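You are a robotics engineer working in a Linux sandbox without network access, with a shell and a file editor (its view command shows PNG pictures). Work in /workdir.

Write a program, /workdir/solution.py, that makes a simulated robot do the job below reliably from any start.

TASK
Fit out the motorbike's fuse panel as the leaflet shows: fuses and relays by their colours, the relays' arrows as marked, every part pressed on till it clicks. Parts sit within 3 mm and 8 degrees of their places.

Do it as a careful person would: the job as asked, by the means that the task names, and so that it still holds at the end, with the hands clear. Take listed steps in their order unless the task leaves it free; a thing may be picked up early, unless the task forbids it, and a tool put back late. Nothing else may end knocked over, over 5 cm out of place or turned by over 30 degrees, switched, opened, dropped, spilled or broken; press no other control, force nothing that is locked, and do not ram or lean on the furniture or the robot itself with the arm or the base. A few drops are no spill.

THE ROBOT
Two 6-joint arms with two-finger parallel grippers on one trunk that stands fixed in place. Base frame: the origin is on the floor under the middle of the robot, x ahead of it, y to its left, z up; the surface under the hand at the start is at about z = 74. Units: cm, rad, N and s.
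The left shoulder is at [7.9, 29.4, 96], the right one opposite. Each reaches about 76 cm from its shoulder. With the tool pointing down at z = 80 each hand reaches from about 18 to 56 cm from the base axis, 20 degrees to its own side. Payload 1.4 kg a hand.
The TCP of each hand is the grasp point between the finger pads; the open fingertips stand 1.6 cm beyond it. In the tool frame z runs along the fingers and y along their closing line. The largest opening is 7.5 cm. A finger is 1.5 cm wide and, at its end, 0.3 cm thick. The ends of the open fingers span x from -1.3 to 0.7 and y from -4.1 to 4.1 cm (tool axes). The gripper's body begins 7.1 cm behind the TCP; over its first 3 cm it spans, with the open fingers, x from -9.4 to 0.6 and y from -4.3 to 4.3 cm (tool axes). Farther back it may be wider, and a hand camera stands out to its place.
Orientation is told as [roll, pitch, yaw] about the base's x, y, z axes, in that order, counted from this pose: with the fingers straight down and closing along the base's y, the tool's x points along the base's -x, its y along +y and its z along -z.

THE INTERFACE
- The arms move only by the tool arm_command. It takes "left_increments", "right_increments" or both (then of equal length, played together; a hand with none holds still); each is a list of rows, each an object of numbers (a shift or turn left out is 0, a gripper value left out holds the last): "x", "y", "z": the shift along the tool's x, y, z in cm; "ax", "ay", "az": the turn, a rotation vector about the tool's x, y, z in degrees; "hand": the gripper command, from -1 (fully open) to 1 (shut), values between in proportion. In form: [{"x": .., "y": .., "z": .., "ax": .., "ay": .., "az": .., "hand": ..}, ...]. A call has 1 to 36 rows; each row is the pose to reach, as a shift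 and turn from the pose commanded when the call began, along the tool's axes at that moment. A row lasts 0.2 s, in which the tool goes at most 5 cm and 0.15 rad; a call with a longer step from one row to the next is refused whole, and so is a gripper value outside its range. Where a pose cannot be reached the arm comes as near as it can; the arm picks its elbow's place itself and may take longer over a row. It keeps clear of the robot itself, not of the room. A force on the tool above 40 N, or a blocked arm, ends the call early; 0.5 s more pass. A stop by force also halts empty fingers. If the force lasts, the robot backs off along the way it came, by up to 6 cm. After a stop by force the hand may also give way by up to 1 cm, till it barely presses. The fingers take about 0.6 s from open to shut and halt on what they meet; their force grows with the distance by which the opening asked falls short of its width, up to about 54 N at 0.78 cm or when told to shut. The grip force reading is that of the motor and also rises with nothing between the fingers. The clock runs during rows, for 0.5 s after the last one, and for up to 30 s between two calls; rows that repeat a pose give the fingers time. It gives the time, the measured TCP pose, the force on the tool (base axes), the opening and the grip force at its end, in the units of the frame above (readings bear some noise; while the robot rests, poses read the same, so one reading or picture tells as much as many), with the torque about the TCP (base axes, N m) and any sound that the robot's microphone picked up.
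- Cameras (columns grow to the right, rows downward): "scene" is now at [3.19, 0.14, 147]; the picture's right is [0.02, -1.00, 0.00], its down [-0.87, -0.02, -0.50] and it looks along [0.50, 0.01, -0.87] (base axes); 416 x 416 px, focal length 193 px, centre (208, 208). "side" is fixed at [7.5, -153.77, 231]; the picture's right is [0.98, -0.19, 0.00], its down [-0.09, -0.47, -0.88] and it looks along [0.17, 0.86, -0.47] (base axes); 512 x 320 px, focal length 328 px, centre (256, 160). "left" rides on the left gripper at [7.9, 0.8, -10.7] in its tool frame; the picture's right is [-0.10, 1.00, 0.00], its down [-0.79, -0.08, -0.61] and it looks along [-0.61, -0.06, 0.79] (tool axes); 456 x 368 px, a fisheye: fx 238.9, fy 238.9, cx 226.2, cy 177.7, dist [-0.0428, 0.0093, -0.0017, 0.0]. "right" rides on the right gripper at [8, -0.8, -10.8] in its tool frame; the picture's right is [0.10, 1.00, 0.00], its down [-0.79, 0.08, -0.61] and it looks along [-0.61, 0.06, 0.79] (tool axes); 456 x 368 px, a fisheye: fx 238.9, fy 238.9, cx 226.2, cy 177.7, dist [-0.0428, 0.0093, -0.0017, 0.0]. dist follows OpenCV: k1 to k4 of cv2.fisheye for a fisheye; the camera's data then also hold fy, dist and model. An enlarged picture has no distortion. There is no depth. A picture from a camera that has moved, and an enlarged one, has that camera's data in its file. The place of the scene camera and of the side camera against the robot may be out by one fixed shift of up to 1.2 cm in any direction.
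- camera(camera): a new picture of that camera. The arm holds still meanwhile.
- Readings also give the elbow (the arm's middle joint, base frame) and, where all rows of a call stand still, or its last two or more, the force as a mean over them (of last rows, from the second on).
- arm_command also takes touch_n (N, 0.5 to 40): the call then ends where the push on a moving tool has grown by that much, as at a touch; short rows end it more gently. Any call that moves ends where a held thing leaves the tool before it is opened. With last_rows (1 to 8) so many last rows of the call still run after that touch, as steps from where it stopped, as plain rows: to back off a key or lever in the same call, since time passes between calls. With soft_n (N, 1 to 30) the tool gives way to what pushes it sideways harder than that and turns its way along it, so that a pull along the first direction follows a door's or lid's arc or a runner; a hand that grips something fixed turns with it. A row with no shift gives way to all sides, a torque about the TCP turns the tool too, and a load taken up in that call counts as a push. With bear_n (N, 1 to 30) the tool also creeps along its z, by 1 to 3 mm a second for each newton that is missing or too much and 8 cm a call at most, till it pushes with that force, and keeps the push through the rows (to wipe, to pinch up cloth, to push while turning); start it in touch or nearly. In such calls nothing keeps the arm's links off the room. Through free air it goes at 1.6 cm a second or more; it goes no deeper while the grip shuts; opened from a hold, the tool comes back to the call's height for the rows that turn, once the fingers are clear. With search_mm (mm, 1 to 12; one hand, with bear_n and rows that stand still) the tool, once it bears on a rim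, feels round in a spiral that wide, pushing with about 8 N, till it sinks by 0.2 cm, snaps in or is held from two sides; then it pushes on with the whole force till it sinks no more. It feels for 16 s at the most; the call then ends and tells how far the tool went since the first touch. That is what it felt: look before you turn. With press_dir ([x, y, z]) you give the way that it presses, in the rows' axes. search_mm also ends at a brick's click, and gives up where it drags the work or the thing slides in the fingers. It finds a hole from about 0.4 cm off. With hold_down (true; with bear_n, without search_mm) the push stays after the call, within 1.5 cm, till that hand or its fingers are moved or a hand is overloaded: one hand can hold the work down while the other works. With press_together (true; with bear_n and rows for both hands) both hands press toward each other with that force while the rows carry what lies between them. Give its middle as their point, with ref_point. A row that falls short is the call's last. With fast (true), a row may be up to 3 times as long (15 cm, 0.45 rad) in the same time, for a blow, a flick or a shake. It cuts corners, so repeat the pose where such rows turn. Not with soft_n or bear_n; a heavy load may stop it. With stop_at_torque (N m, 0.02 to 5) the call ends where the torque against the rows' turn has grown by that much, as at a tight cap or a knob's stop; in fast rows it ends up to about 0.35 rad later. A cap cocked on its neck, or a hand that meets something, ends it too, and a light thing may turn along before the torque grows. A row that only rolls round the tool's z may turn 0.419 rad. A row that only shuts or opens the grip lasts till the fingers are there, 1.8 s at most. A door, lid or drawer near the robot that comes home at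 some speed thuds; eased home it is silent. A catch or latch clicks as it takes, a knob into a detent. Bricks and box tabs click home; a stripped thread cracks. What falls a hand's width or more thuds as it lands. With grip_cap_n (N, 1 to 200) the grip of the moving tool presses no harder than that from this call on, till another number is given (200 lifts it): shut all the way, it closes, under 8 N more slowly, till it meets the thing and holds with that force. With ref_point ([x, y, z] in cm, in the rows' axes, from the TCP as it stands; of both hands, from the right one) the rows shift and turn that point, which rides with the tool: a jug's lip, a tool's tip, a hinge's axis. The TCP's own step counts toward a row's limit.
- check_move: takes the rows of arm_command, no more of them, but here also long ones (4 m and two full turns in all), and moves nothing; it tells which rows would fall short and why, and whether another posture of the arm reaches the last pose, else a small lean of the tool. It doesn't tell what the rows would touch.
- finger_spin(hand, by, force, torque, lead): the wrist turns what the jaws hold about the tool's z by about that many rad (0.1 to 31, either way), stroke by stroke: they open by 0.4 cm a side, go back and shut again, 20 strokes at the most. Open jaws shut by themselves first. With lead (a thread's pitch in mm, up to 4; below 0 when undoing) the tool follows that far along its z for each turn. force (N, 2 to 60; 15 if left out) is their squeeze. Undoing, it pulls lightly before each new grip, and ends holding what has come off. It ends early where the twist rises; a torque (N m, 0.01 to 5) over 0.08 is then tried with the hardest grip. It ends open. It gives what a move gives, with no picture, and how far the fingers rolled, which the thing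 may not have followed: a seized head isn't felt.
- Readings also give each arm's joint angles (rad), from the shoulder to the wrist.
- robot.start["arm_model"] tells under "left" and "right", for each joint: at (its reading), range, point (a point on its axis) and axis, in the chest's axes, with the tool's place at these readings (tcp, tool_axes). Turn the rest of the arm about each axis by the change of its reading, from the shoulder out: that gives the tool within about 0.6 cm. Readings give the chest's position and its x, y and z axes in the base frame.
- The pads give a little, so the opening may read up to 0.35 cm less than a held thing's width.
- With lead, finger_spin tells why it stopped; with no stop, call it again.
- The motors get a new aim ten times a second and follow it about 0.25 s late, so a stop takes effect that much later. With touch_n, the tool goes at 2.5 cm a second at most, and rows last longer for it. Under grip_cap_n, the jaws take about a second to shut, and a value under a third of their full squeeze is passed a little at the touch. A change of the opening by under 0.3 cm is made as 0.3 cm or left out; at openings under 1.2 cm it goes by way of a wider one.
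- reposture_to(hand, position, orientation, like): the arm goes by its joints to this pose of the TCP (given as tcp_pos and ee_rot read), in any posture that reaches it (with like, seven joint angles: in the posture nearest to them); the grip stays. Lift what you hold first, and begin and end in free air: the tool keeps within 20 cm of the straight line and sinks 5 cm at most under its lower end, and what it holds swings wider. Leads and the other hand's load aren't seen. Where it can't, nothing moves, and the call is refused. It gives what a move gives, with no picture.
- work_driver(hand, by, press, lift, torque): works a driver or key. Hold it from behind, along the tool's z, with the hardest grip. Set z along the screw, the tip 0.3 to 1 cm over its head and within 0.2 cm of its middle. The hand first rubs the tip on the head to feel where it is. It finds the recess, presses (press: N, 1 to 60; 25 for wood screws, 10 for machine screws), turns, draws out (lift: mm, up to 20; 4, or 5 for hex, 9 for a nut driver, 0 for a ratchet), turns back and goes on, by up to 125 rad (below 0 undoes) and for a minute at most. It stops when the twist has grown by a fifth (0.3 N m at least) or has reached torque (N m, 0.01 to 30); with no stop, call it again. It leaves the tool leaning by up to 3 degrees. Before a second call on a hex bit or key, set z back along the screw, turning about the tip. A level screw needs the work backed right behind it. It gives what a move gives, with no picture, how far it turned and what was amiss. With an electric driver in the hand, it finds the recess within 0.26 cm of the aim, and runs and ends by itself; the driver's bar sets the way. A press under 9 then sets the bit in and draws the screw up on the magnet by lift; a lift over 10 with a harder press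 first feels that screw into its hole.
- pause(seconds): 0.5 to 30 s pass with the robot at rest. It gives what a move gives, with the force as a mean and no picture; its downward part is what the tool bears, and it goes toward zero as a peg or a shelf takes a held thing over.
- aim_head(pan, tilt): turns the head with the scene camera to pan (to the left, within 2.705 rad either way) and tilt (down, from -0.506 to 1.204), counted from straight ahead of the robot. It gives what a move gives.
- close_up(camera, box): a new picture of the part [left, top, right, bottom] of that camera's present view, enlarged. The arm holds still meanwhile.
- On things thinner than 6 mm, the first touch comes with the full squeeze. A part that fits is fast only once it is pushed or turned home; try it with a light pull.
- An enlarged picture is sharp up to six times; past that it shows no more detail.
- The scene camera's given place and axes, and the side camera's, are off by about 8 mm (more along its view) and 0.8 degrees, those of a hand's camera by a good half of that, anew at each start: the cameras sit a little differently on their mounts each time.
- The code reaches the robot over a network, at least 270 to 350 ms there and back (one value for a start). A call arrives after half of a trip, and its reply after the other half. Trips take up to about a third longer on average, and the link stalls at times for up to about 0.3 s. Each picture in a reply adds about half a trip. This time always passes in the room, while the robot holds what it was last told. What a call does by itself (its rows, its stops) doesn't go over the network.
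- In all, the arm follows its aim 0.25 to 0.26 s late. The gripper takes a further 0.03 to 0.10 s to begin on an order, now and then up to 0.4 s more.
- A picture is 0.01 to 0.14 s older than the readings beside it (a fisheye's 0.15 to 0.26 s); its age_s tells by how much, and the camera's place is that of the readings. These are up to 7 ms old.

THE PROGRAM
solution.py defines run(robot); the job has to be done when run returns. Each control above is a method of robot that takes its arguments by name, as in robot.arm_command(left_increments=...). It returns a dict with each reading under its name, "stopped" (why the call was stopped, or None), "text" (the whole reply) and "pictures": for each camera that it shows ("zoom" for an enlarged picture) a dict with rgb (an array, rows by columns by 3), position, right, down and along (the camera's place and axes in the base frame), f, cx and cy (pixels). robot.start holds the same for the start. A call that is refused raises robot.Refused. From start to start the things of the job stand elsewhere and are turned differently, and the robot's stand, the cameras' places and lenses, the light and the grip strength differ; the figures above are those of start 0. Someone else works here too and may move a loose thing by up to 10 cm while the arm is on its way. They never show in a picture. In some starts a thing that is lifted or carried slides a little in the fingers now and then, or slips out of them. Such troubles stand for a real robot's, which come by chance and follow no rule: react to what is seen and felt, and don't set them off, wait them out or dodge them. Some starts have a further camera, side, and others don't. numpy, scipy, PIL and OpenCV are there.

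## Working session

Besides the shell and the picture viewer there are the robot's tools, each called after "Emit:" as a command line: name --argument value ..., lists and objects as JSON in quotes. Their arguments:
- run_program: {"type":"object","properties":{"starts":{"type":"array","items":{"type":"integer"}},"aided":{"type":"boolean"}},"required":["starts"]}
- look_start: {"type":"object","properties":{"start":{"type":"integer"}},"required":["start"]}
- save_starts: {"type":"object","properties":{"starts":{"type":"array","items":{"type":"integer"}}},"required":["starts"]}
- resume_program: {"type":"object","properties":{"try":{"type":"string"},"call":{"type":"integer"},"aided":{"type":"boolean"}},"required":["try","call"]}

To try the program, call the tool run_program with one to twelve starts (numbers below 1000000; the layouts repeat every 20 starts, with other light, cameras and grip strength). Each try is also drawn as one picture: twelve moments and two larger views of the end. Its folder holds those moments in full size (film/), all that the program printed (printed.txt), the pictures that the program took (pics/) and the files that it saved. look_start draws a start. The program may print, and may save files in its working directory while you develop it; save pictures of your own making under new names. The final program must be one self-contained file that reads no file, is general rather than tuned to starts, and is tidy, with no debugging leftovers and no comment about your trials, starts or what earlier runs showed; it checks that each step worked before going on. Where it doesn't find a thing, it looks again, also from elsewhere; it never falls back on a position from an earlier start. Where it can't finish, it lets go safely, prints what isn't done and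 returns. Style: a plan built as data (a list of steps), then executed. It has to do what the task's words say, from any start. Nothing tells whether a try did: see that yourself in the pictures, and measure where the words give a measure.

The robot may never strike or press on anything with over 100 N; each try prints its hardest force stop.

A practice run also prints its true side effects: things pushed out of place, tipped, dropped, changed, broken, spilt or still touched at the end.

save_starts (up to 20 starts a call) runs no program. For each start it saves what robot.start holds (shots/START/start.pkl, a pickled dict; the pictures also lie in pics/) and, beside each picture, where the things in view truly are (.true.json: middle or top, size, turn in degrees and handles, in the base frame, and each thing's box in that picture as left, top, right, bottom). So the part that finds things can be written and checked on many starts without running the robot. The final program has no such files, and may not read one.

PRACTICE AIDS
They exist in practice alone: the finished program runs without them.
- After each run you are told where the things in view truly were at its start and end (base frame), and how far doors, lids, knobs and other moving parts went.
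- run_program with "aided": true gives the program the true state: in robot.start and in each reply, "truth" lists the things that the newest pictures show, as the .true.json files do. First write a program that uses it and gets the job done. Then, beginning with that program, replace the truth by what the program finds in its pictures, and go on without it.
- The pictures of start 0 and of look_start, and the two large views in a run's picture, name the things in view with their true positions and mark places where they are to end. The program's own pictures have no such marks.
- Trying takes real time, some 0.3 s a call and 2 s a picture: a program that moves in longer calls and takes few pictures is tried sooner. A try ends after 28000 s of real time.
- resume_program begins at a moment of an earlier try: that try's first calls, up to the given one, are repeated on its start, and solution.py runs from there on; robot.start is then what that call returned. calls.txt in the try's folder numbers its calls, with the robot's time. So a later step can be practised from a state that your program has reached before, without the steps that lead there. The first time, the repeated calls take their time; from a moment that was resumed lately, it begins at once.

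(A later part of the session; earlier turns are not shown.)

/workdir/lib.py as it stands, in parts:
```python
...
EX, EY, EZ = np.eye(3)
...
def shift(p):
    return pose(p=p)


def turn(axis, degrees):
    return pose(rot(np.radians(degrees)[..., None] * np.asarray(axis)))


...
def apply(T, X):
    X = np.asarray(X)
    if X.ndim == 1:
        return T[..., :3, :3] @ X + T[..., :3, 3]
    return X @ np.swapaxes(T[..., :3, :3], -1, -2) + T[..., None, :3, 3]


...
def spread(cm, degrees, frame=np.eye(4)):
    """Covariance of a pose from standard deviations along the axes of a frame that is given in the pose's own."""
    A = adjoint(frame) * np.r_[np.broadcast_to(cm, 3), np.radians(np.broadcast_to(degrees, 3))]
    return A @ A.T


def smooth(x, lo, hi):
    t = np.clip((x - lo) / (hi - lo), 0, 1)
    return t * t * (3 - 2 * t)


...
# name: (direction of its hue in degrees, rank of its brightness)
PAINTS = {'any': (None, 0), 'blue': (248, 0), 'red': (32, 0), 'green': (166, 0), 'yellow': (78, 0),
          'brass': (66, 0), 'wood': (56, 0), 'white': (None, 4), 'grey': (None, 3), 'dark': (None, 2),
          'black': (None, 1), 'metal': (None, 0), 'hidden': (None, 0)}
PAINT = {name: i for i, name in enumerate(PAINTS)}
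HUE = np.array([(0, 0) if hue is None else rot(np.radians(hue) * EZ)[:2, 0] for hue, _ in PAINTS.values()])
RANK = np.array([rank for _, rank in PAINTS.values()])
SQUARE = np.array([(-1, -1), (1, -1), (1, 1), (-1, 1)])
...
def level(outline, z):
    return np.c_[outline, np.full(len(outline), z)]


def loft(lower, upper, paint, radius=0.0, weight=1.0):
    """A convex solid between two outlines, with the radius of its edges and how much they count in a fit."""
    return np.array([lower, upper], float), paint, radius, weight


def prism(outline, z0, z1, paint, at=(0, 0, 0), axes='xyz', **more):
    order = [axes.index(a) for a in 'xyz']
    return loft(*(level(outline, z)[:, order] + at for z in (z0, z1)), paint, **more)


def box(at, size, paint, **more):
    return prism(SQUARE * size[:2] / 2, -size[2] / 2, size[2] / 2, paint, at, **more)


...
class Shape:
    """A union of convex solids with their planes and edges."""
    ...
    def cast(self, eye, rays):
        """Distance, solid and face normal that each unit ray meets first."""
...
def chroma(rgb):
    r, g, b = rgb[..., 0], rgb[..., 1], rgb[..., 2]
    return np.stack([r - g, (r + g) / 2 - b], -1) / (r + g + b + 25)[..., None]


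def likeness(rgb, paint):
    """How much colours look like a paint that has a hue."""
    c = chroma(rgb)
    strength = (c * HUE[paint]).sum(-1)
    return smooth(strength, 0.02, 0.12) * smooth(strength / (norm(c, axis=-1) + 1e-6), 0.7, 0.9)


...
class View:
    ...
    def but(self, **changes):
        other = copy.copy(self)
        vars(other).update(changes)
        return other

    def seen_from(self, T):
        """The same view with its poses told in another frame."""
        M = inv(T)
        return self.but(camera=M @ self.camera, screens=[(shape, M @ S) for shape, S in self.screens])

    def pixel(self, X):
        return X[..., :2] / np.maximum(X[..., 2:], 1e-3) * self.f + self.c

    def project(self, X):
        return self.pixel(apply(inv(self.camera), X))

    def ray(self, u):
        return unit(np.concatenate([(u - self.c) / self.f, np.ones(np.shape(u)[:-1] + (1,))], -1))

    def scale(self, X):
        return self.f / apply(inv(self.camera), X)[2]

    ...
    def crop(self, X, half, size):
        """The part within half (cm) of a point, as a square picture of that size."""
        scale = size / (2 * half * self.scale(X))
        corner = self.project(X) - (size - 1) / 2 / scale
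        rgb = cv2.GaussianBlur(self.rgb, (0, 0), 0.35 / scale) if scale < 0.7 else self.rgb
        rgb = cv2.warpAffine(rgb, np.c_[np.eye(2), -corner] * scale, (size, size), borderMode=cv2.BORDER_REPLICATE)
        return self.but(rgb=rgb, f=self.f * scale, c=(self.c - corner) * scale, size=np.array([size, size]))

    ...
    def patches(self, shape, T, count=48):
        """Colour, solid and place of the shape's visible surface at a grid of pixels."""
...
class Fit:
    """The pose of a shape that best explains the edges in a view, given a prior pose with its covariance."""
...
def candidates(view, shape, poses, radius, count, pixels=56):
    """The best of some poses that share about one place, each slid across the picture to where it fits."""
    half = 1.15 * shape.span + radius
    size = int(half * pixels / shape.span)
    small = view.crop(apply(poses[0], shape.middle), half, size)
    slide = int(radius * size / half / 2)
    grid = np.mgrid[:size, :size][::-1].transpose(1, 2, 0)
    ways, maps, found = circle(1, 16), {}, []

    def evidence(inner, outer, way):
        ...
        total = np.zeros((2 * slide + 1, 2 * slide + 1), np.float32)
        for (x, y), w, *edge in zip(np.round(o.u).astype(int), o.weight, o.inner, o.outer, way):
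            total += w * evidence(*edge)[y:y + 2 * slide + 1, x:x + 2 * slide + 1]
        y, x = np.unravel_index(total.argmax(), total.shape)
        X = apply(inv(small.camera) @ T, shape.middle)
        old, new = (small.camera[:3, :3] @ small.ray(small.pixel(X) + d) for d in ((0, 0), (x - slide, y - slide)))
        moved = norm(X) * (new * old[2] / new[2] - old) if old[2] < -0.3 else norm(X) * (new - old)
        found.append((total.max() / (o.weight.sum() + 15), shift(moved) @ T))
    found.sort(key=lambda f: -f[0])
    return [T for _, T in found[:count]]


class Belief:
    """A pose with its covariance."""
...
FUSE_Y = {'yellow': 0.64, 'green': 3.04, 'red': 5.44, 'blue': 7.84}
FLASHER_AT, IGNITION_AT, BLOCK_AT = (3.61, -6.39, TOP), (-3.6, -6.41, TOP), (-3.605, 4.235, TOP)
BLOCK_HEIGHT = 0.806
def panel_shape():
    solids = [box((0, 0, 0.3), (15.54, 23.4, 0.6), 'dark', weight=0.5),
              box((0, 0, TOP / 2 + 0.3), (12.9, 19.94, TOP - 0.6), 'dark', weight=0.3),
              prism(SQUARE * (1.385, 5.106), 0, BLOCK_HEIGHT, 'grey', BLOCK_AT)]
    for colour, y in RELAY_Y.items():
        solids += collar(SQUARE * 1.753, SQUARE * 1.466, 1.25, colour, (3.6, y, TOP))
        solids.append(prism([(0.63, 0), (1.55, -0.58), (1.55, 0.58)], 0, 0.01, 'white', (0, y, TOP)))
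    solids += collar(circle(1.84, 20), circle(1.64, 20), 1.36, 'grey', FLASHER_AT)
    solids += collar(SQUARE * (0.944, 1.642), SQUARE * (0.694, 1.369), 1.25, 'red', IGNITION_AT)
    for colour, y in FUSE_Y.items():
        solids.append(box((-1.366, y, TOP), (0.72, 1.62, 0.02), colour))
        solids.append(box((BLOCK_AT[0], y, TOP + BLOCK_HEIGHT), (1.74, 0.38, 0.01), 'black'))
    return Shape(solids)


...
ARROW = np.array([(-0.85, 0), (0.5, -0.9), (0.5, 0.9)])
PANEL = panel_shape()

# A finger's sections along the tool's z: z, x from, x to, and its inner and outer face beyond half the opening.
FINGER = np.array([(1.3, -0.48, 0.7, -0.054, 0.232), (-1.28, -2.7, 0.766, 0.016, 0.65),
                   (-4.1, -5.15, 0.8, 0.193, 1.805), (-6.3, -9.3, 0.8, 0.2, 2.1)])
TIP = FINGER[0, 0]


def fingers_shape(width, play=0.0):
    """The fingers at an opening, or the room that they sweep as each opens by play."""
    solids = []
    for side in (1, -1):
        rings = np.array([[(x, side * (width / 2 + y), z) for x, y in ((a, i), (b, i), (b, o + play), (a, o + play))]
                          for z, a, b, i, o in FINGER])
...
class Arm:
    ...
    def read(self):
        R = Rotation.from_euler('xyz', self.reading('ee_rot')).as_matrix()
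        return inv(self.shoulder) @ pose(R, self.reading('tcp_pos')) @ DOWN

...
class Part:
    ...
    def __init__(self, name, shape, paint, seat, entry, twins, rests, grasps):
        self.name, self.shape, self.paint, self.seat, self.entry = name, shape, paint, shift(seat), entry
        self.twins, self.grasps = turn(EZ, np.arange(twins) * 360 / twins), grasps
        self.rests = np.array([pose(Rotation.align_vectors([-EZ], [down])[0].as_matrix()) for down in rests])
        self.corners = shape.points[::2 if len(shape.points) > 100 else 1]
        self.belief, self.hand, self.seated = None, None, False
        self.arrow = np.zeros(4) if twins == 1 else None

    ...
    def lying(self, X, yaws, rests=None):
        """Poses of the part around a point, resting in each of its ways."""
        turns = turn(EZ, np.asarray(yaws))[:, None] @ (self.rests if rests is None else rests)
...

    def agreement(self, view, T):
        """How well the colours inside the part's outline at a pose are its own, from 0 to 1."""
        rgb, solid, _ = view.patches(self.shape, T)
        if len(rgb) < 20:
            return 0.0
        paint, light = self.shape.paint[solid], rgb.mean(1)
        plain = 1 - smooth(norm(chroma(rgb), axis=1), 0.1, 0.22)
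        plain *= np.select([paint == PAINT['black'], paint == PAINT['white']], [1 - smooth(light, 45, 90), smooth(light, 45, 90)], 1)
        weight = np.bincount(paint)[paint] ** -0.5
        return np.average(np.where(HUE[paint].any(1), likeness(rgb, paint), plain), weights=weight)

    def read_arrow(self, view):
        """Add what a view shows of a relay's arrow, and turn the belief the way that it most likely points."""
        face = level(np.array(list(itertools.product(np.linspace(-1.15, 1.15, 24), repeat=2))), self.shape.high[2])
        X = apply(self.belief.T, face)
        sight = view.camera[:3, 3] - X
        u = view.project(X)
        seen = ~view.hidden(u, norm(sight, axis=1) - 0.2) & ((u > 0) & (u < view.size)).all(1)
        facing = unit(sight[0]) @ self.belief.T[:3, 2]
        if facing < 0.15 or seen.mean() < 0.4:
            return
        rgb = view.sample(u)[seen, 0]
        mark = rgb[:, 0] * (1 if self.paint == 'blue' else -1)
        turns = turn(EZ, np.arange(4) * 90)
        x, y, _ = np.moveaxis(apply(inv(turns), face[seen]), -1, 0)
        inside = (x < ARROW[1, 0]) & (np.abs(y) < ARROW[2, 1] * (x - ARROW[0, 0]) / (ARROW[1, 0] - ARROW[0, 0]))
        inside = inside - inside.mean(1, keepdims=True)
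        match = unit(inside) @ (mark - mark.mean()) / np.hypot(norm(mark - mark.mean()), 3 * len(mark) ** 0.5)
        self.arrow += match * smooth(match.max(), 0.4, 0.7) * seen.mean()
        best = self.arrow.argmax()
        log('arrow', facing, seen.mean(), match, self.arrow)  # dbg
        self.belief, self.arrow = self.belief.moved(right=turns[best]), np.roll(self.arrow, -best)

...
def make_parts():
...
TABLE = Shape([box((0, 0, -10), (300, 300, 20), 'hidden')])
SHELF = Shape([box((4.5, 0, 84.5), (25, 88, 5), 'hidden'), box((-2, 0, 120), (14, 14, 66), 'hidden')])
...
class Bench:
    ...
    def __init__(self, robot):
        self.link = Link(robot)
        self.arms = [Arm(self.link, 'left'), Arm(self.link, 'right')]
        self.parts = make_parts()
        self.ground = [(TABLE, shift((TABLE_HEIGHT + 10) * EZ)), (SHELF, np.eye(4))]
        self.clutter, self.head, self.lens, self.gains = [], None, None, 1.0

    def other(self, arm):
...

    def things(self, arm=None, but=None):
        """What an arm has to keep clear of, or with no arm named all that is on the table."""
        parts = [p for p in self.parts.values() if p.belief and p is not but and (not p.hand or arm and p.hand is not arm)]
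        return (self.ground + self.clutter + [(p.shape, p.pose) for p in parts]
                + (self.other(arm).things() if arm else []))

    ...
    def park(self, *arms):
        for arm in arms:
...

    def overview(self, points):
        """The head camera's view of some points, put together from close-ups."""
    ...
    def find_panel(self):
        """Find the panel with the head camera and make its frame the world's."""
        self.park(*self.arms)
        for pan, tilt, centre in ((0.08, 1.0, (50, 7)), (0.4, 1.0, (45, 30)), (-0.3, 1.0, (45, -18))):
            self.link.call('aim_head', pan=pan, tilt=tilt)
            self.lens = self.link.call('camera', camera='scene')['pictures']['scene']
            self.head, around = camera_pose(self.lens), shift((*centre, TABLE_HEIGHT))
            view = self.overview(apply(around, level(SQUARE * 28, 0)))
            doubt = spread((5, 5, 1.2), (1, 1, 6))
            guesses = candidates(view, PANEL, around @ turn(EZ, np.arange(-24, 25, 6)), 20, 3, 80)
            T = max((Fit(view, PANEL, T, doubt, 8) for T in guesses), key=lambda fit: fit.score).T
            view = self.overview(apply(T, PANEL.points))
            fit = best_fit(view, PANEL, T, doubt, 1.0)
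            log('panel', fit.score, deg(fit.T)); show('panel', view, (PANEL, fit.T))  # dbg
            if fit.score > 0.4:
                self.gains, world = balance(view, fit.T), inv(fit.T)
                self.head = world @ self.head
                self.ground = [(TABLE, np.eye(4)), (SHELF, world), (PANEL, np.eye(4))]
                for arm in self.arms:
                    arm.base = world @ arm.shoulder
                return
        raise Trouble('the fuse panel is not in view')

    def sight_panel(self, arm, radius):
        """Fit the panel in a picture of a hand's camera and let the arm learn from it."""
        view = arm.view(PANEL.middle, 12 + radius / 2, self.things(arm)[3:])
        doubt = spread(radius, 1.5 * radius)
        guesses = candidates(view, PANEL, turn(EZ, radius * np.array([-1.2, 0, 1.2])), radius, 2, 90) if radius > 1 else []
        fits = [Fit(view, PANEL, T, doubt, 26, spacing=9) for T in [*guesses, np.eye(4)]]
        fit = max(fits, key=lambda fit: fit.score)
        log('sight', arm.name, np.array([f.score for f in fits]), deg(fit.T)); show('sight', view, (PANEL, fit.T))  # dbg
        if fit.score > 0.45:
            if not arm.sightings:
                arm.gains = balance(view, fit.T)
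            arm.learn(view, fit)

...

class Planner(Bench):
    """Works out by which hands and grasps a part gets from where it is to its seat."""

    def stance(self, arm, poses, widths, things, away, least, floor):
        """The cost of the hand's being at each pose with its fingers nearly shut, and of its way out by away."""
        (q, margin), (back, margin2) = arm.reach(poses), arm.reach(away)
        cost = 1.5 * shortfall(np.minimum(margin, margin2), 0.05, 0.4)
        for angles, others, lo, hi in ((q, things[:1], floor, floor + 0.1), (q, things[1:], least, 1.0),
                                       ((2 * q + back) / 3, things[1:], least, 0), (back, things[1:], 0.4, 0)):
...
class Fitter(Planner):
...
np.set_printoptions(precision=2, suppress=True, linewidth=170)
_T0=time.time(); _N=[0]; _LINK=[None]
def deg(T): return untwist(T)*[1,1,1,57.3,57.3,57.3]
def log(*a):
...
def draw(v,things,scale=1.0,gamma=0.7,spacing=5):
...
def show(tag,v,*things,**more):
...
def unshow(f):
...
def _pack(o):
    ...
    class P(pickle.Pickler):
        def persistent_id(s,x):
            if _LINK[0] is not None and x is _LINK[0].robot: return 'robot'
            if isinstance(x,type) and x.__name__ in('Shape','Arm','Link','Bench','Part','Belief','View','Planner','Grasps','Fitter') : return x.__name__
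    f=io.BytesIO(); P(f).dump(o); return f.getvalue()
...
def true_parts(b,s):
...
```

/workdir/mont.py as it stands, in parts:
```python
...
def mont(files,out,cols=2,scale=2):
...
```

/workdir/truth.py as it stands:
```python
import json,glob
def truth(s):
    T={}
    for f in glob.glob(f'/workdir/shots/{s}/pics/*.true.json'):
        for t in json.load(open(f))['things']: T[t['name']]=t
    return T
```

```bash
cd /workdir && python3 mont.py /tmp/m.png 2 1.0 runs/009_start{0,1,12}/d002_survey.jpg && python3 - <<'E'
from lib import *
from truth import truth
for s in range(20):
    T=truth(s); P=np.array([*np.array(T['fuse stand']['centre'][:2])+(14.3,-11.6),74])
    if s==0:
        for k,t in T.items(): print(k,np.array(t['centre'])-P,t['size'],t['yaw'])
    print(s,P[:2],'|'.join('%s %.0f %.0f %.0f'%(k[:5],*(np.array(T[k]['centre'])-P)[:2],T[k]['yaw']) for k in T if any(w in k for w in('relay stand','flasher stand','leaflet','board'))))
E
```

```text
yellow blade fuse [-19.8  10.5   0.3] [0.5, 1.9, 1.9] 90.0
red blade fuse [-20.1  29.5   0.3] [0.5, 1.9, 1.9] -55.0
blue blade fuse [-11.1  -4.8   0.3] [0.5, 1.9, 1.9] -1.0
green blade fuse [-21.9   2.6   0.3] [0.5, 1.9, 1.9] -67.0
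white relay [-3.9 25.6  1.4] [2.8, 2.8, 4.1] -44.0
blue relay [-9.6 25.1  1.4] [2.8, 2.8, 4.1] 138.0
flasher can [10.4 11.5  1.5] [3.0, 3.0, 4.7] -102.0
red ignition unit [-19.2  -9.    1.2] [5.6, 2.4, 4.8] -152.0
clear fuse lid [-16.2 -19.9   1.2] [10.9, 3.5, 2.4] 49.0
orange blade fuse [-14.3  11.6   2.3] [0.5, 1.9, 1.9] -90.0
fuse stand [-14.3  11.6   1. ] [17.0, 4.4, 2.0] -90.0
relay stand [-1.9 19.2  1.2] [6.0, 14.0, 2.5] -108.0
float chamber lid [ 7.9 35.8  3.2] [5.6, 5.6, 4.0] -90.0
flasher stand [  0.2 -17.9   1.2] [6.0, 14.0, 2.5] -90.0
brass float [14.4 31.1  3.8] [3.8, 3.8, 5.2] -90.0
carburettor parts board [14.7 36.1  3. ] [18.0, 20.0, 6.0] -90.0
0 [50.8  0.4] relay -2 19 -108|flash 0 -18 -90|carbu 15 36 -90
1 [40.8 15.4] flash -5 -20 -88|relay 0 18 -88|carbu 15 36 -90
2 [45.8 10.4] flash 0 -18 -90|relay 4 16 -90|carbu 15 36 -90
3 [45.8 10.4] relay -3 21 -101|flash 0 -18 -90
4 [45.8 15.4] flash 0 -18 -90|relay 1 17 -88
5 [50.8  0.4] flash -0 -20 -85|relay 0 17 -89
6 [55.8 -4.6] flash 0 -20 -87|relay 1 19 -89
7 [45.8  5.4] relay -2 17 -92|flash 0 -18 -89|carbu 15 36 -90
8 [55.8 10.4] relay 2 17 -88|flash 0 -18 -90
9 [50.8 10.4] flash 0 -18 -89|relay 1 16 -91
10 [50.8  0.4] relay 0 18 -90|flash 0 -18 -90
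11 [50.8  5.4] relay 0 18 -90|flash 0 -18 -98|carbu 15 36 -90
12 [50.8  5.4] flash 0 -18 -90|relay -2 17 -94
13 [50.8 10.4] flash -2 -20 -94
14 [50.8  5.4] relay -1 20 -97|flash 3 -19 -88
15 [45.8  0.4] relay 6 17 -110|flash -4 -18 -105
16 [55.8  5.4] relay 0 18 -90|flash 0 -19 -88
17 [50.8  5.4] flash 0 -18 -90
18 [40.8  5.4] relay 0 18 -90|flash 0 -18 -90
19 [55.8 -4.6] relay -2 19 -100|flash 0 -18 -90
```

View /tmp/m.png

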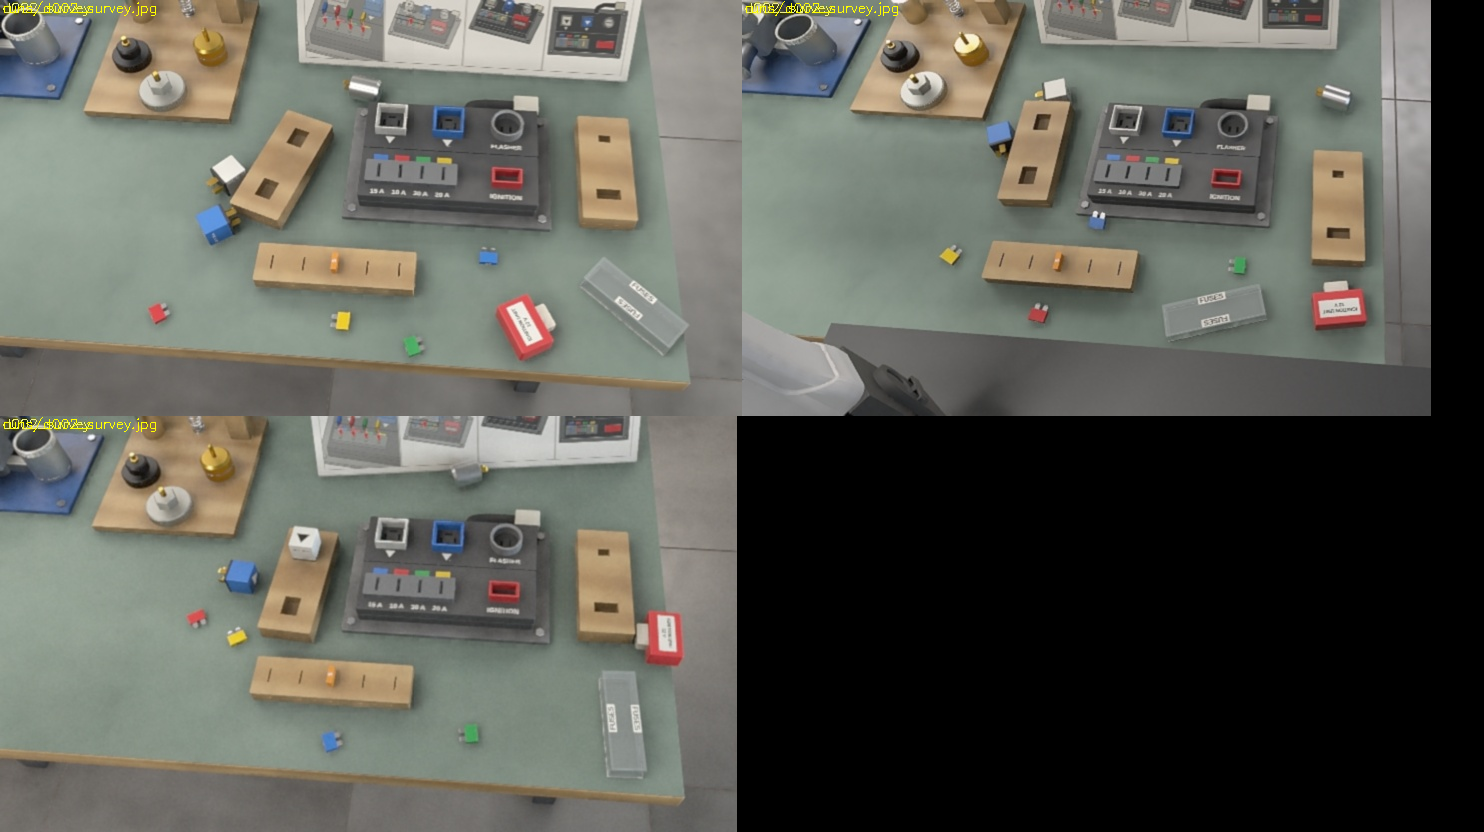

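```bash
cd /workdir && cat > /tmp/a.py <<'E'
import sys; sys.path.insert(0,'/workdir')
from lib import *
import glob
from mont import mont
ims=[]
fs=sorted(glob.glob('runs/009_start6/d*_sight.pkl'))
S=Shape([box((9.2,-8.6,1.0),(2.2,2.8,2.0),'white'),box((9.2,-4.3,0.6),(1.2,6,1.2),'black')])
for f in fs:
    v,th=unshow(f); v=v.seen_from(th[0][1]); X=np.array([8.5,-6,1.]); u=v.project(X); e=v.camera[:3,3]
    if (u>50).all() and (u<v.size-50).all() and (e[0]>-8 or e[1]<-15):
        c=v.crop(X,7,380); c.screens=[(PANEL,np.eye(4))]; ims.append(draw(c,[(S,np.eye(4))],gamma=.6)); print(f,e)
mont(ims[:4],'/tmp/m.png',4,1)
E
python3 /tmp/a.py
```

```text
runs/009_start6/d006_sight.pkl [-6.35  9.28 28.97]
runs/009_start6/d012_sight.pkl [-0.88 16.36 25.5 ]
runs/009_start6/d015_sight.pkl [-5.22  0.14 29.72]
runs/009_start6/d020_sight.pkl [ 1.44 -8.09 29.58]
runs/009_start6/d021_sight.pkl [ -0.26 -13.48  27.2 ]
```

View /tmp/m.png

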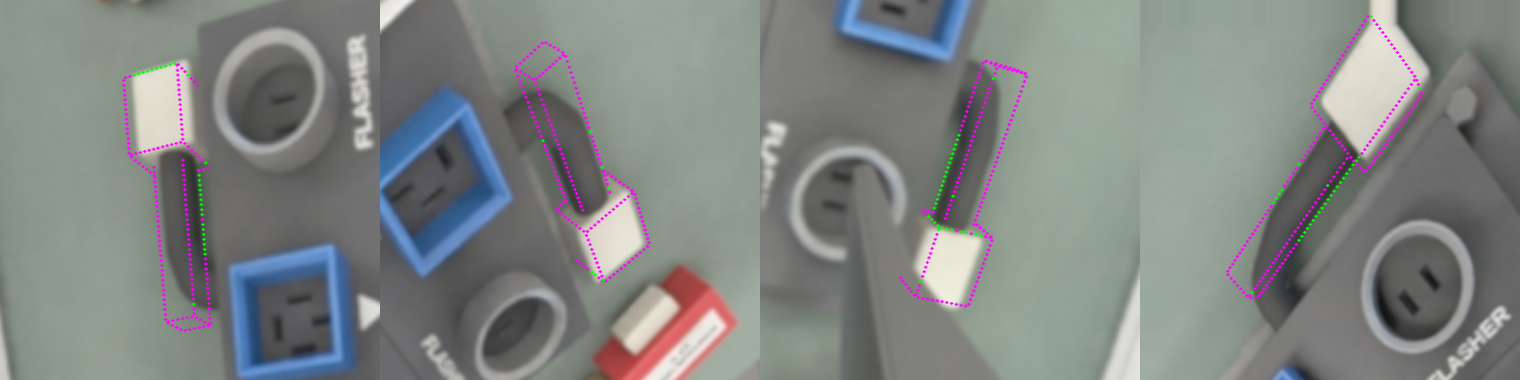

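```bash
cd /workdir && python3 - <<'E'
def sub(p,a,b,n=1):
    s=open(p).read(); assert s.count(a)>=1,(p,a); open(p,'w').write(s.replace(a,b) if n==0 else s.replace(a,b,n))
sub('src/b_shape.py',"""'yellow': (78, 0),
          'brass': (66, 0), 'wood': (56, 0), 'white': (None, 4), 'grey': (None, 3), 'dark': (None, 2),
          'black': (None, 1),""","""'yellow': (78, 0),
          'orange': (54, 0), 'brass': (66, 0), 'wood': (56, 0), 'white': (None, 4), 'grey': (None, 3),
          'dark': (None, 2), 'black': (None, 1),""")
sub('src/b_shape.py',"RANK = np","VIVID = [PAINT[name] for name in ('blue', 'red', 'green', 'yellow', 'orange')]\nRANK = np")
sub('src/c_vision.py','''    """The best of some poses that share about one place, each slid across the picture to where it fits."""''','''    """The best of some poses that share about one place, with their scores, each slid to where it fits."""''')
sub('src/c_vision.py','''    found.sort(key=lambda f: -f[0])
    return [T for _, T in found[:count]]
''','''    return sorted(found, key=lambda f: -f[0])[:count]


def agreement(view, shape, T):
    """How well the colours inside a shape's outline at a pose are its own, from 0 to 1."""
    rgb, solid, _ = view.patches(shape, T)
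    paint, main = shape.paint[solid], shape.paint[0]
    rgb, paint = rgb[paint != PAINT['hidden']], paint[paint != PAINT['hidden']]
    if len(rgb) < 20 or main in VIVID and VIVID[np.argmax(HUE[VIVID] @ chroma(rgb[paint == main]).sum(0))] != main:
        return 0.0
    light = smooth(rgb.mean(1), 45, 90)
    plain = 1 - smooth(norm(chroma(rgb), axis=1), 0.1, 0.22)
    plain *= np.select([paint == PAINT['black'], paint == PAINT['white']], [1 - light, light], 1)
    return np.average(np.where(HUE[paint].any(1), likeness(rgb, paint), plain), weights=np.bincount(paint)[paint] ** -0.5)


def recognise(view, shape, guesses, doubt):
    """The score and pose of the best fit that starts from one of some candidates."""
    fits = [Fit(view, shape, T, doubt, min(0.3 * shape.span, 1.0) * view.scale(apply(T, shape.middle)))
            for _, T in guesses]
    return max([(fit.score * agreement(view, shape, fit.T), fit.T) for fit in fits], key=lambda f: f[0], default=(0, None))
''')
s=open('src/f_parts.py').read(); a=s.index('    def agreement('); b=s.index('    def read_arrow(')
open('src/f_parts.py','w').write(s[:a]+s[b:])
sub('src/g_bench.py',"for T in guesses), key","for _, T in guesses), key")
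sub('src/g_bench.py',"for T in [*guesses, np.eye(4)]]","for _, T in [*guesses, (0, np.eye(4))]]")
sub('src/g_bench.py',"self.clutter, self.head, self.lens, self.gains = [], None, None, 1.0","self.fixtures, self.head, self.lens, self.gains = {}, None, None, 1.0\n        self.rng = np.random.default_rng(0)")
sub('src/g_bench.py',"return (self.ground + self.clutter + [(p.shape, p.pose) for p in parts]\n                + (self.other(arm).things() if arm else []))","return (self.ground + [(FIXTURES[name][0], belief.T) for name, belief in self.fixtures.items()]\n                + [(p.shape, p.pose) for p in parts] + (self.other(arm).things() if arm else []))")
sub('src/d_models.py',"""              prism(SQUARE * (1.385, 5.106), 0, BLOCK_HEIGHT, 'grey', BLOCK_AT)]""","""              prism(SQUARE * (1.385, 5.106), 0, BLOCK_HEIGHT, 'grey', BLOCK_AT),
              box((8.95, -8.7, 0.95), (2.1, 3.1, 1.9), 'white', weight=0),
              box((8.0, -4.3, 1.0), (3.0, 5.8, 2.0), 'hidden', weight=0)]""")
sub('src/d_models.py',"PANEL = panel_shape()\n","""PANEL = panel_shape()
STAND = Shape([box((0, 0, 1.25), (14, 6, 2.5), 'wood')])
LEAFLET = Shape([loft(*(level(SQUARE * (0.25, 21.5) + (0.25 + 0.554 * z, 0), z) for z in (0, 27.4)), 'white')])

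# What else stands around the panel: its shape, and the middle and radius of the region in which to look for it.
FIXTURES = {'leaflet': (LEAFLET, (19, 0), 8),
            'board': (Shape([box((0, 0, 0.6), (20, 18, 1.2), 'wood'), box((0, 0, 3.9), (19, 16.4, 5.4), 'hidden', weight=0)]),
                      (14.5, 36), 8),
            'fuse stand': (Shape([box((0, 0, 1), (4.4, 17, 2), 'wood'), box((0, 0, 2.62), (1.9, 0.54, 1.25), 'orange')]),
                           (-14.3, 11.6), 11),
            'relay stand': (STAND, (0, 18), 11),
            'flasher stand': (STAND, (0, -18), 11)}
""")
E
cat > src/h_survey.py <<'E'
# ---------------------------------------------------------------- finding the loose things

WORK_AREA = level(SQUARE * (26, 37) + (-1, 7), 0)
UPRIGHT = spread((1.5, 1.5, 0.25), (0.5, 0.5, 8))


def likely_places(view, part, count):
    """Points at which a view shows a patch of the part's colour that no known thing explains."""
    paint, c, light = part.shape.paint[0], chroma(view.rgb), view.rgb.mean(2)
    if paint in VIVID:
        cue, alike = smooth(c @ HUE[paint], 0.08, 0.18) * ((c @ HUE[VIVID].T).argmax(2) == VIVID.index(paint)), [paint]
    else:
        green = smooth(c @ HUE[PAINT['green']] / (norm(np.median(c, (0, 1))) + 0.01), 0.2, 0.7)
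        cue = (1 - smooth(norm(c, axis=2), 0.06, 0.12)) * (1 - green) * smooth(light / np.median(light), 0.7, 1.5)
        alike = [PAINT[name] for name in ('white', 'grey', 'metal')]
    known = np.zeros(light.shape, np.uint8)
    for shape, T in view.screens[2:]:
        for ends, name, *_ in shape.solids:
            X = apply(inv(view.camera) @ T, ends.reshape(-1, 3))
            if PAINT[name] in alike + [PAINT['hidden']] and X[:, 2].min() > 1:
                cv2.fillConvexPoly(known, cv2.convexHull(view.pixel(X).round().astype(np.int32)), 1)
    cue = (cue * (1 - cv2.dilate(known, np.ones((7, 7))))).astype(np.float32)
    size = min(part.shape.span, 3) * view.f / view.camera[2, 3] / 2.5
    blob = cv2.GaussianBlur(cue, (0, 0), size) - cv2.GaussianBlur(cue, (0, 0), 2.5 * size)
    y, x = np.nonzero((blob == cv2.dilate(blob, np.ones((int(3 * size) | 1,) * 2))) & (blob > 0.02))
    order = np.argsort(-blob[y, x])
    eye, rays = view.camera[:3, 3], view.ray(np.c_[x, y][order]) @ view.camera[:3, :3].T
    depth = np.min([shape.cast(apply(inv(T), eye), rays @ T[:3, :3])[0] for shape, T in view.screens], 0)
    X = eye + rays * (np.minimum(depth, 200) + (part.shape.high - part.shape.low).min() / 2 / rays[:, 2])[:, None]
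    return X[(X[:, 2] < 8) & (np.abs(X[:, :2] - (-1, 9)) < (28, 40)).all(1)][:count]


class Surveyor(Bench):
    """Keeps track of the fixtures and the parts with the head camera, and with the hands' where that fails."""

    def screened(self, view, but=None, arm=None):
        """A view with all known things but one shape as its screens."""
        arms = self.other(arm).things() + arm.things()[:2] if arm else self.arms[0].things() + self.arms[1].things()
        return view.but(screens=[(shape, T) for shape, T in self.things() if T is not but] + arms)

    def find_fixtures(self, view):
        for name, (shape, around, radius) in FIXTURES.items():
            old = self.fixtures.pop(name, None)
            clear = self.screened(view)
            if old and recognise(clear, shape, [(0, old.T)], spread(0.2, 1))[0] > 0.35:
                self.fixtures[name] = old
                continue
            poses = shift((*around, 0)) @ turn(EZ, np.arange(-45, 46, 3))
            score, T = recognise(clear, shape, candidates(clear, shape, poses, radius, 4, 4 * shape.span + 30), UPRIGHT)
            log('fixture', name, score, deg(T))  # dbg
            if score > 0.2 or old:
                self.fixtures[name] = Belief(shift(-T[2, 3] * EZ) @ T, UPRIGHT) if score > 0.2 else old

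    def spot(self, view, part, arm=None):
        """Search a view for a part, unless it still shows where it was."""
        old, part.belief = part.belief, None
        view, doubt = self.screened(view, arm=arm), spread(0.6, 10, shift(part.shape.middle))
        if old and recognise(view, part.shape, [(0, old.T)], spread(0.25, 2, shift(part.shape.middle)))[0] > 0.3:
            part.belief = old
            return
        best = 0.14
        for X in likely_places(view, part, 4 if part.shape.paint[0] in VIVID else 10):
            guesses = candidates(view, part.shape, part.lying(X, range(0, 360, 18)), 0.5 + part.shape.span / 2, 3, 40)
            score, T = recognise(view, part.shape, guesses, doubt)
            score *= 0.6 ** sum(norm(X - place) < 2.5 for place in part.missed_at)
            log('  place', X, score) if VERBOSE else 0  # dbg
            if score > best:
                best, part.belief = score, Belief(T, doubt)
        log('spot', part.name, best, part.middle if part.belief else None)  # dbg

    def survey(self):
        """Bring what is known of the loose things up to date with the head camera."""
        self.park(*self.arms)
        view = self.overview(WORK_AREA)
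        self.find_fixtures(view)
        loose = [part for part in self.parts.values() if not part.seated and not part.hand]
        for part in sorted(loose, key=lambda part: (part.shape.paint[0] not in VIVID, -part.shape.span)):
            self.spot(view, part)
        show('survey', view, *self.things()[2:], gains=self.gains)  # dbg


E
sed -i 's/self.belief, self.hand, self.seated = None, None, False/self.belief, self.hand, self.seated, self.missed_at = None, None, False, []/' src/f_parts.py
sed -i 's/^class Planner(Bench)/class Planner(Surveyor)/' src/i_plan.py
sed -i "s/^_T0=time.time();/VERBOSE=False; _T0=time.time();/; s/'Planner','Grasps'/'Planner','Surveyor','Grasps'/" hooks.py
cat > t_survey.py <<'E'
from lib import *
import lib,sys,glob
from mont import mont
lib.VERBOSE='-v' in sys.argv
quiet='-q' in sys.argv
if quiet: lib.log=lambda *a:0
names={'white relay':'white relay','blue relay':'blue relay','flasher can':'flasher can','ignition unit':'red ignition unit','lid':'clear fuse lid',**{c+' fuse':c+' blade fuse' for c in FUSE_Y}}
ims=[]
for f in [a for a in sys.argv[1:] if a[0]!='-']:
    s=int(re.search(r'start(\d+)',f).group(1)); v,_=unshow(f)
    b=Surveyor.__new__(Surveyor); b.parts=make_parts(); b.fixtures={}
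    class A:
        def things(s): return []
    t=true_parts(b,s)
    from truth import truth
    P=np.array([*np.array(truth(s%20)['fuse stand']['centre'][:2])+(14.3,-11.6),74])
    b.arms=[A(),A()]; b.ground=[(TABLE,np.eye(4)),(SHELF,shift(-P)),(PANEL,np.eye(4))]
    b.park=lambda *a:0; b.overview=lambda X:v; b.gains=1
    t0=time.time(); b.survey()
    print(s,'%.0fs'%(time.time()-t0),len(b.fixtures),' '.join('%s:%s'%(k[:8],'--' if not p.belief else '%.1f'%norm(p.middle-t[names[k]]['at']) if names[k] in t else '?') for k,p in b.parts.items()))
    ims.append(draw(v,b.things()[3:],spacing=4))
mont(ims,'/tmp/m.png',2,1)
E
python3 build.py; python3 t_survey.py runs/009_start{0,1,6,12}/d002_survey.pkl | cut -c1-150
```

```text
1546 lines
[   0   0 t   0] fixture leaflet 0.46 [31.48 -5.24 -0.   -0.01 -0.   25.29]
[   1   0 t   0] fixture board 0.62 [14.33 35.92 -0.07 -0.04 -0.06  0.3 ]
[   1   0 t   0] fixture fuse stand 0.75 [-14.55  11.43  -0.06   0.    -0.02   0.15]
[   1   0 t   0] fixture relay stand 0.81 [ -2.31  19.04  -0.02   0.02   0.04 -18.13]
[   2   0 t   0] fixture flasher stand 0.85 [ -0.05 -17.92  -0.03  -0.01   0.04  -0.14]
[   3   0 t   0] spot ignition unit 0.91 [-19.43  -9.07   1.14]
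[   6   0 t   0] spot blue relay 0.73 [-10.03  24.83   1.39]
[   8   0 t   0] spot yellow fuse 0.75 [-20.02  10.38   0.25]
[   9   0 t   0] spot green fuse 0.68 [-22.08   2.48   0.23]
[  10   0 t   0] spot red fuse 0.73 [-20.36  29.26   0.24]
[  12   0 t   0] spot blue fuse 0.68 [-11.31  -4.84   0.26]
[  14   0 t   0] spot lid 0.91 [-16.34 -19.98   1.09]
[  20   0 t   0] spot flasher can 0.64 [-4.39 24.55  1.53]
[  27   0 t   0] spot white relay 0.47 [24.88 -1.    1.37]
0 27s 5 white re:39.2 blue rel:0.5 yellow f:0.3 green fu:0.2 red fuse:0.4 blue fus:0.2 flasher :19.7 ignition:0.2 lid:0.2
[  27   0 t   0] fixture leaflet 0.38 [30.81  3.19  0.   -0.01 -0.   39.73]
[  28   0 t   0] fixture board 0.7 [14.33 35.91 -0.04 -0.06 -0.02  0.15]
[  28   0 t   0] fixture fuse stand 0.72 [-14.56  11.43  -0.02  -0.03  -0.01   0.05]
[  28   0 t   0] fixture relay stand 0.79 [-0.27 18.14 -0.03  0.01  0.04  2.45]
[  29   0 t   0] fixture flasher stand 0.89 [ -4.97 -19.74  -0.    -0.02   0.02   1.61]
[  30   0 t   0] spot ignition unit 0.89 [-16.57 -20.1    1.09]
[  31   0 t   0] spot blue relay 0.6 [ 0.79 22.84  1.44]
[  33   0 t   0] spot yellow fuse 0.73 [-13.8   25.01   0.29]
[  34   0 t   0] spot green fuse 0.68 [-12.71  -8.39   0.25]
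[  36   0 t   0] spot red fuse 0.71 [-19.7   13.06   0.25]
[  36   0 t   0] spot blue fuse 0.59 [-8.44  8.94  0.34]
[  38   0 t   0] spot lid 0.91 [-18.42  -6.6    1.28]
[  44   0 t   0] spot flasher can 0.71 [ 7.82 17.6   1.47]
[  51   0 t   0] spot white relay 0.42 [ 12.96 -26.63   1.31]
1 24s 5 white re:45.4 blue rel:0.5 yellow f:0.4 green fu:0.2 red fuse:0.3 blue fus:0.4 flasher :36.4 ignition:0.2 lid:0.3
[  51   0 t   0] fixture leaflet 0.52 [24.58  1.22  0.    0.04  0.01 11.01]
[  52   0 t   0] fixture board 0.49 [14.27 35.82 -0.07 -0.08 -0.07  0.17]
[  52   0 t   0] fixture fuse stand 0.71 [-14.55  11.51  -0.04  -0.03  -0.06   0.1 ]
[  52   0 t   0] fixture relay stand 0.73 [ 0.18 18.52 -0.02 -0.01  0.07  1.41]
[  53   0 t   0] fixture flasher stand 0.73 [  0.11 -20.09   0.02  -0.06  -0.01   3.19]
[  54   0 t   0] spot ignition unit 0.82 [  9.85 -16.36   1.19]
[  55   0 t   0] spot blue relay 0.54 [-3.12 13.27  1.38]
[  57   0 t   0] spot yellow fuse 0.72 [-20.2   20.99   0.25]
[  58   0 t   0] spot green fuse 0.57 [-8.92  4.49  0.31]
[  60   0 t   0] spot red fuse 0.74 [-20.63  10.13   0.25]
[  61   0 t   0] spot blue fuse 0.57 [-10.01  11.31   0.25]
[  63   0 t   0] spot lid 0.86 [-14.7  -18.53   1.56]
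[  69   0 t   0] spot flasher can 0.64 [-14.76   1.62   1.43]
[  76   0 t   0] spot white relay 0.62 [-0.   23.03  1.3 ]
6 24s 5 white re:0.4 blue rel:0.4 yellow f:0.3 green fu:0.7 red fuse:0.2 blue fus:0.2 flasher :1.6 ignition:0.3 lid:0.6
[  76   0 t   0] fixture leaflet 0.44 [32.56 -7.63  0.    0.02  0.   31.18]
[  76   0 t   0] fixture board 0.66 [14.28 35.88 -0.06 -0.07 -0.06  0.17]
[  77   0 t   0] fixture fuse stand 0.7 [-14.57  11.44  -0.01   0.04  -0.04   0.18]
[  77   0 t   0] fixture relay stand 0.62 [-2.36 17.23 -0.03  0.05  0.03 -3.71]
[  77   0 t   0] fixture flasher stand 0.84 [ -0.05 -17.97   0.    -0.04   0.01  -0.07]
[  79   0 t   0] spot ignition unit 0.83 [ -6.6  -23.78   1.22]
[  82   0 t   0] spot blue relay 0.55 [-2.06 24.84  1.43]
[  83   0 t   0] spot yellow fuse 0.74 [-9.27 23.54  0.29]
[  84   0 t   0] spot green fuse 0.68 [-19.    -3.41   0.26]
[  85   0 t   0] spot red fuse 0.74 [-7.46 28.5   0.24]
[  87   0 t   0] spot blue fuse 0.72 [-20.73  10.61   0.23]
[  88   0 t   0] spot lid 0.89 [-17.07 -19.28   1.47]
[  94   0 t   0] spot flasher can 0.61 [ 1.03 16.9   4.06]
[ 101   0 t   0] spot white relay 0.37 [16.27 16.36  1.44]
12 25s 5 white re:14.6 blue rel:0.5 yellow f:0.4 green fu:0.2 red fuse:0.4 blue fus:0.3 flasher :23.8 ignition:0.2 lid:0.5
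```

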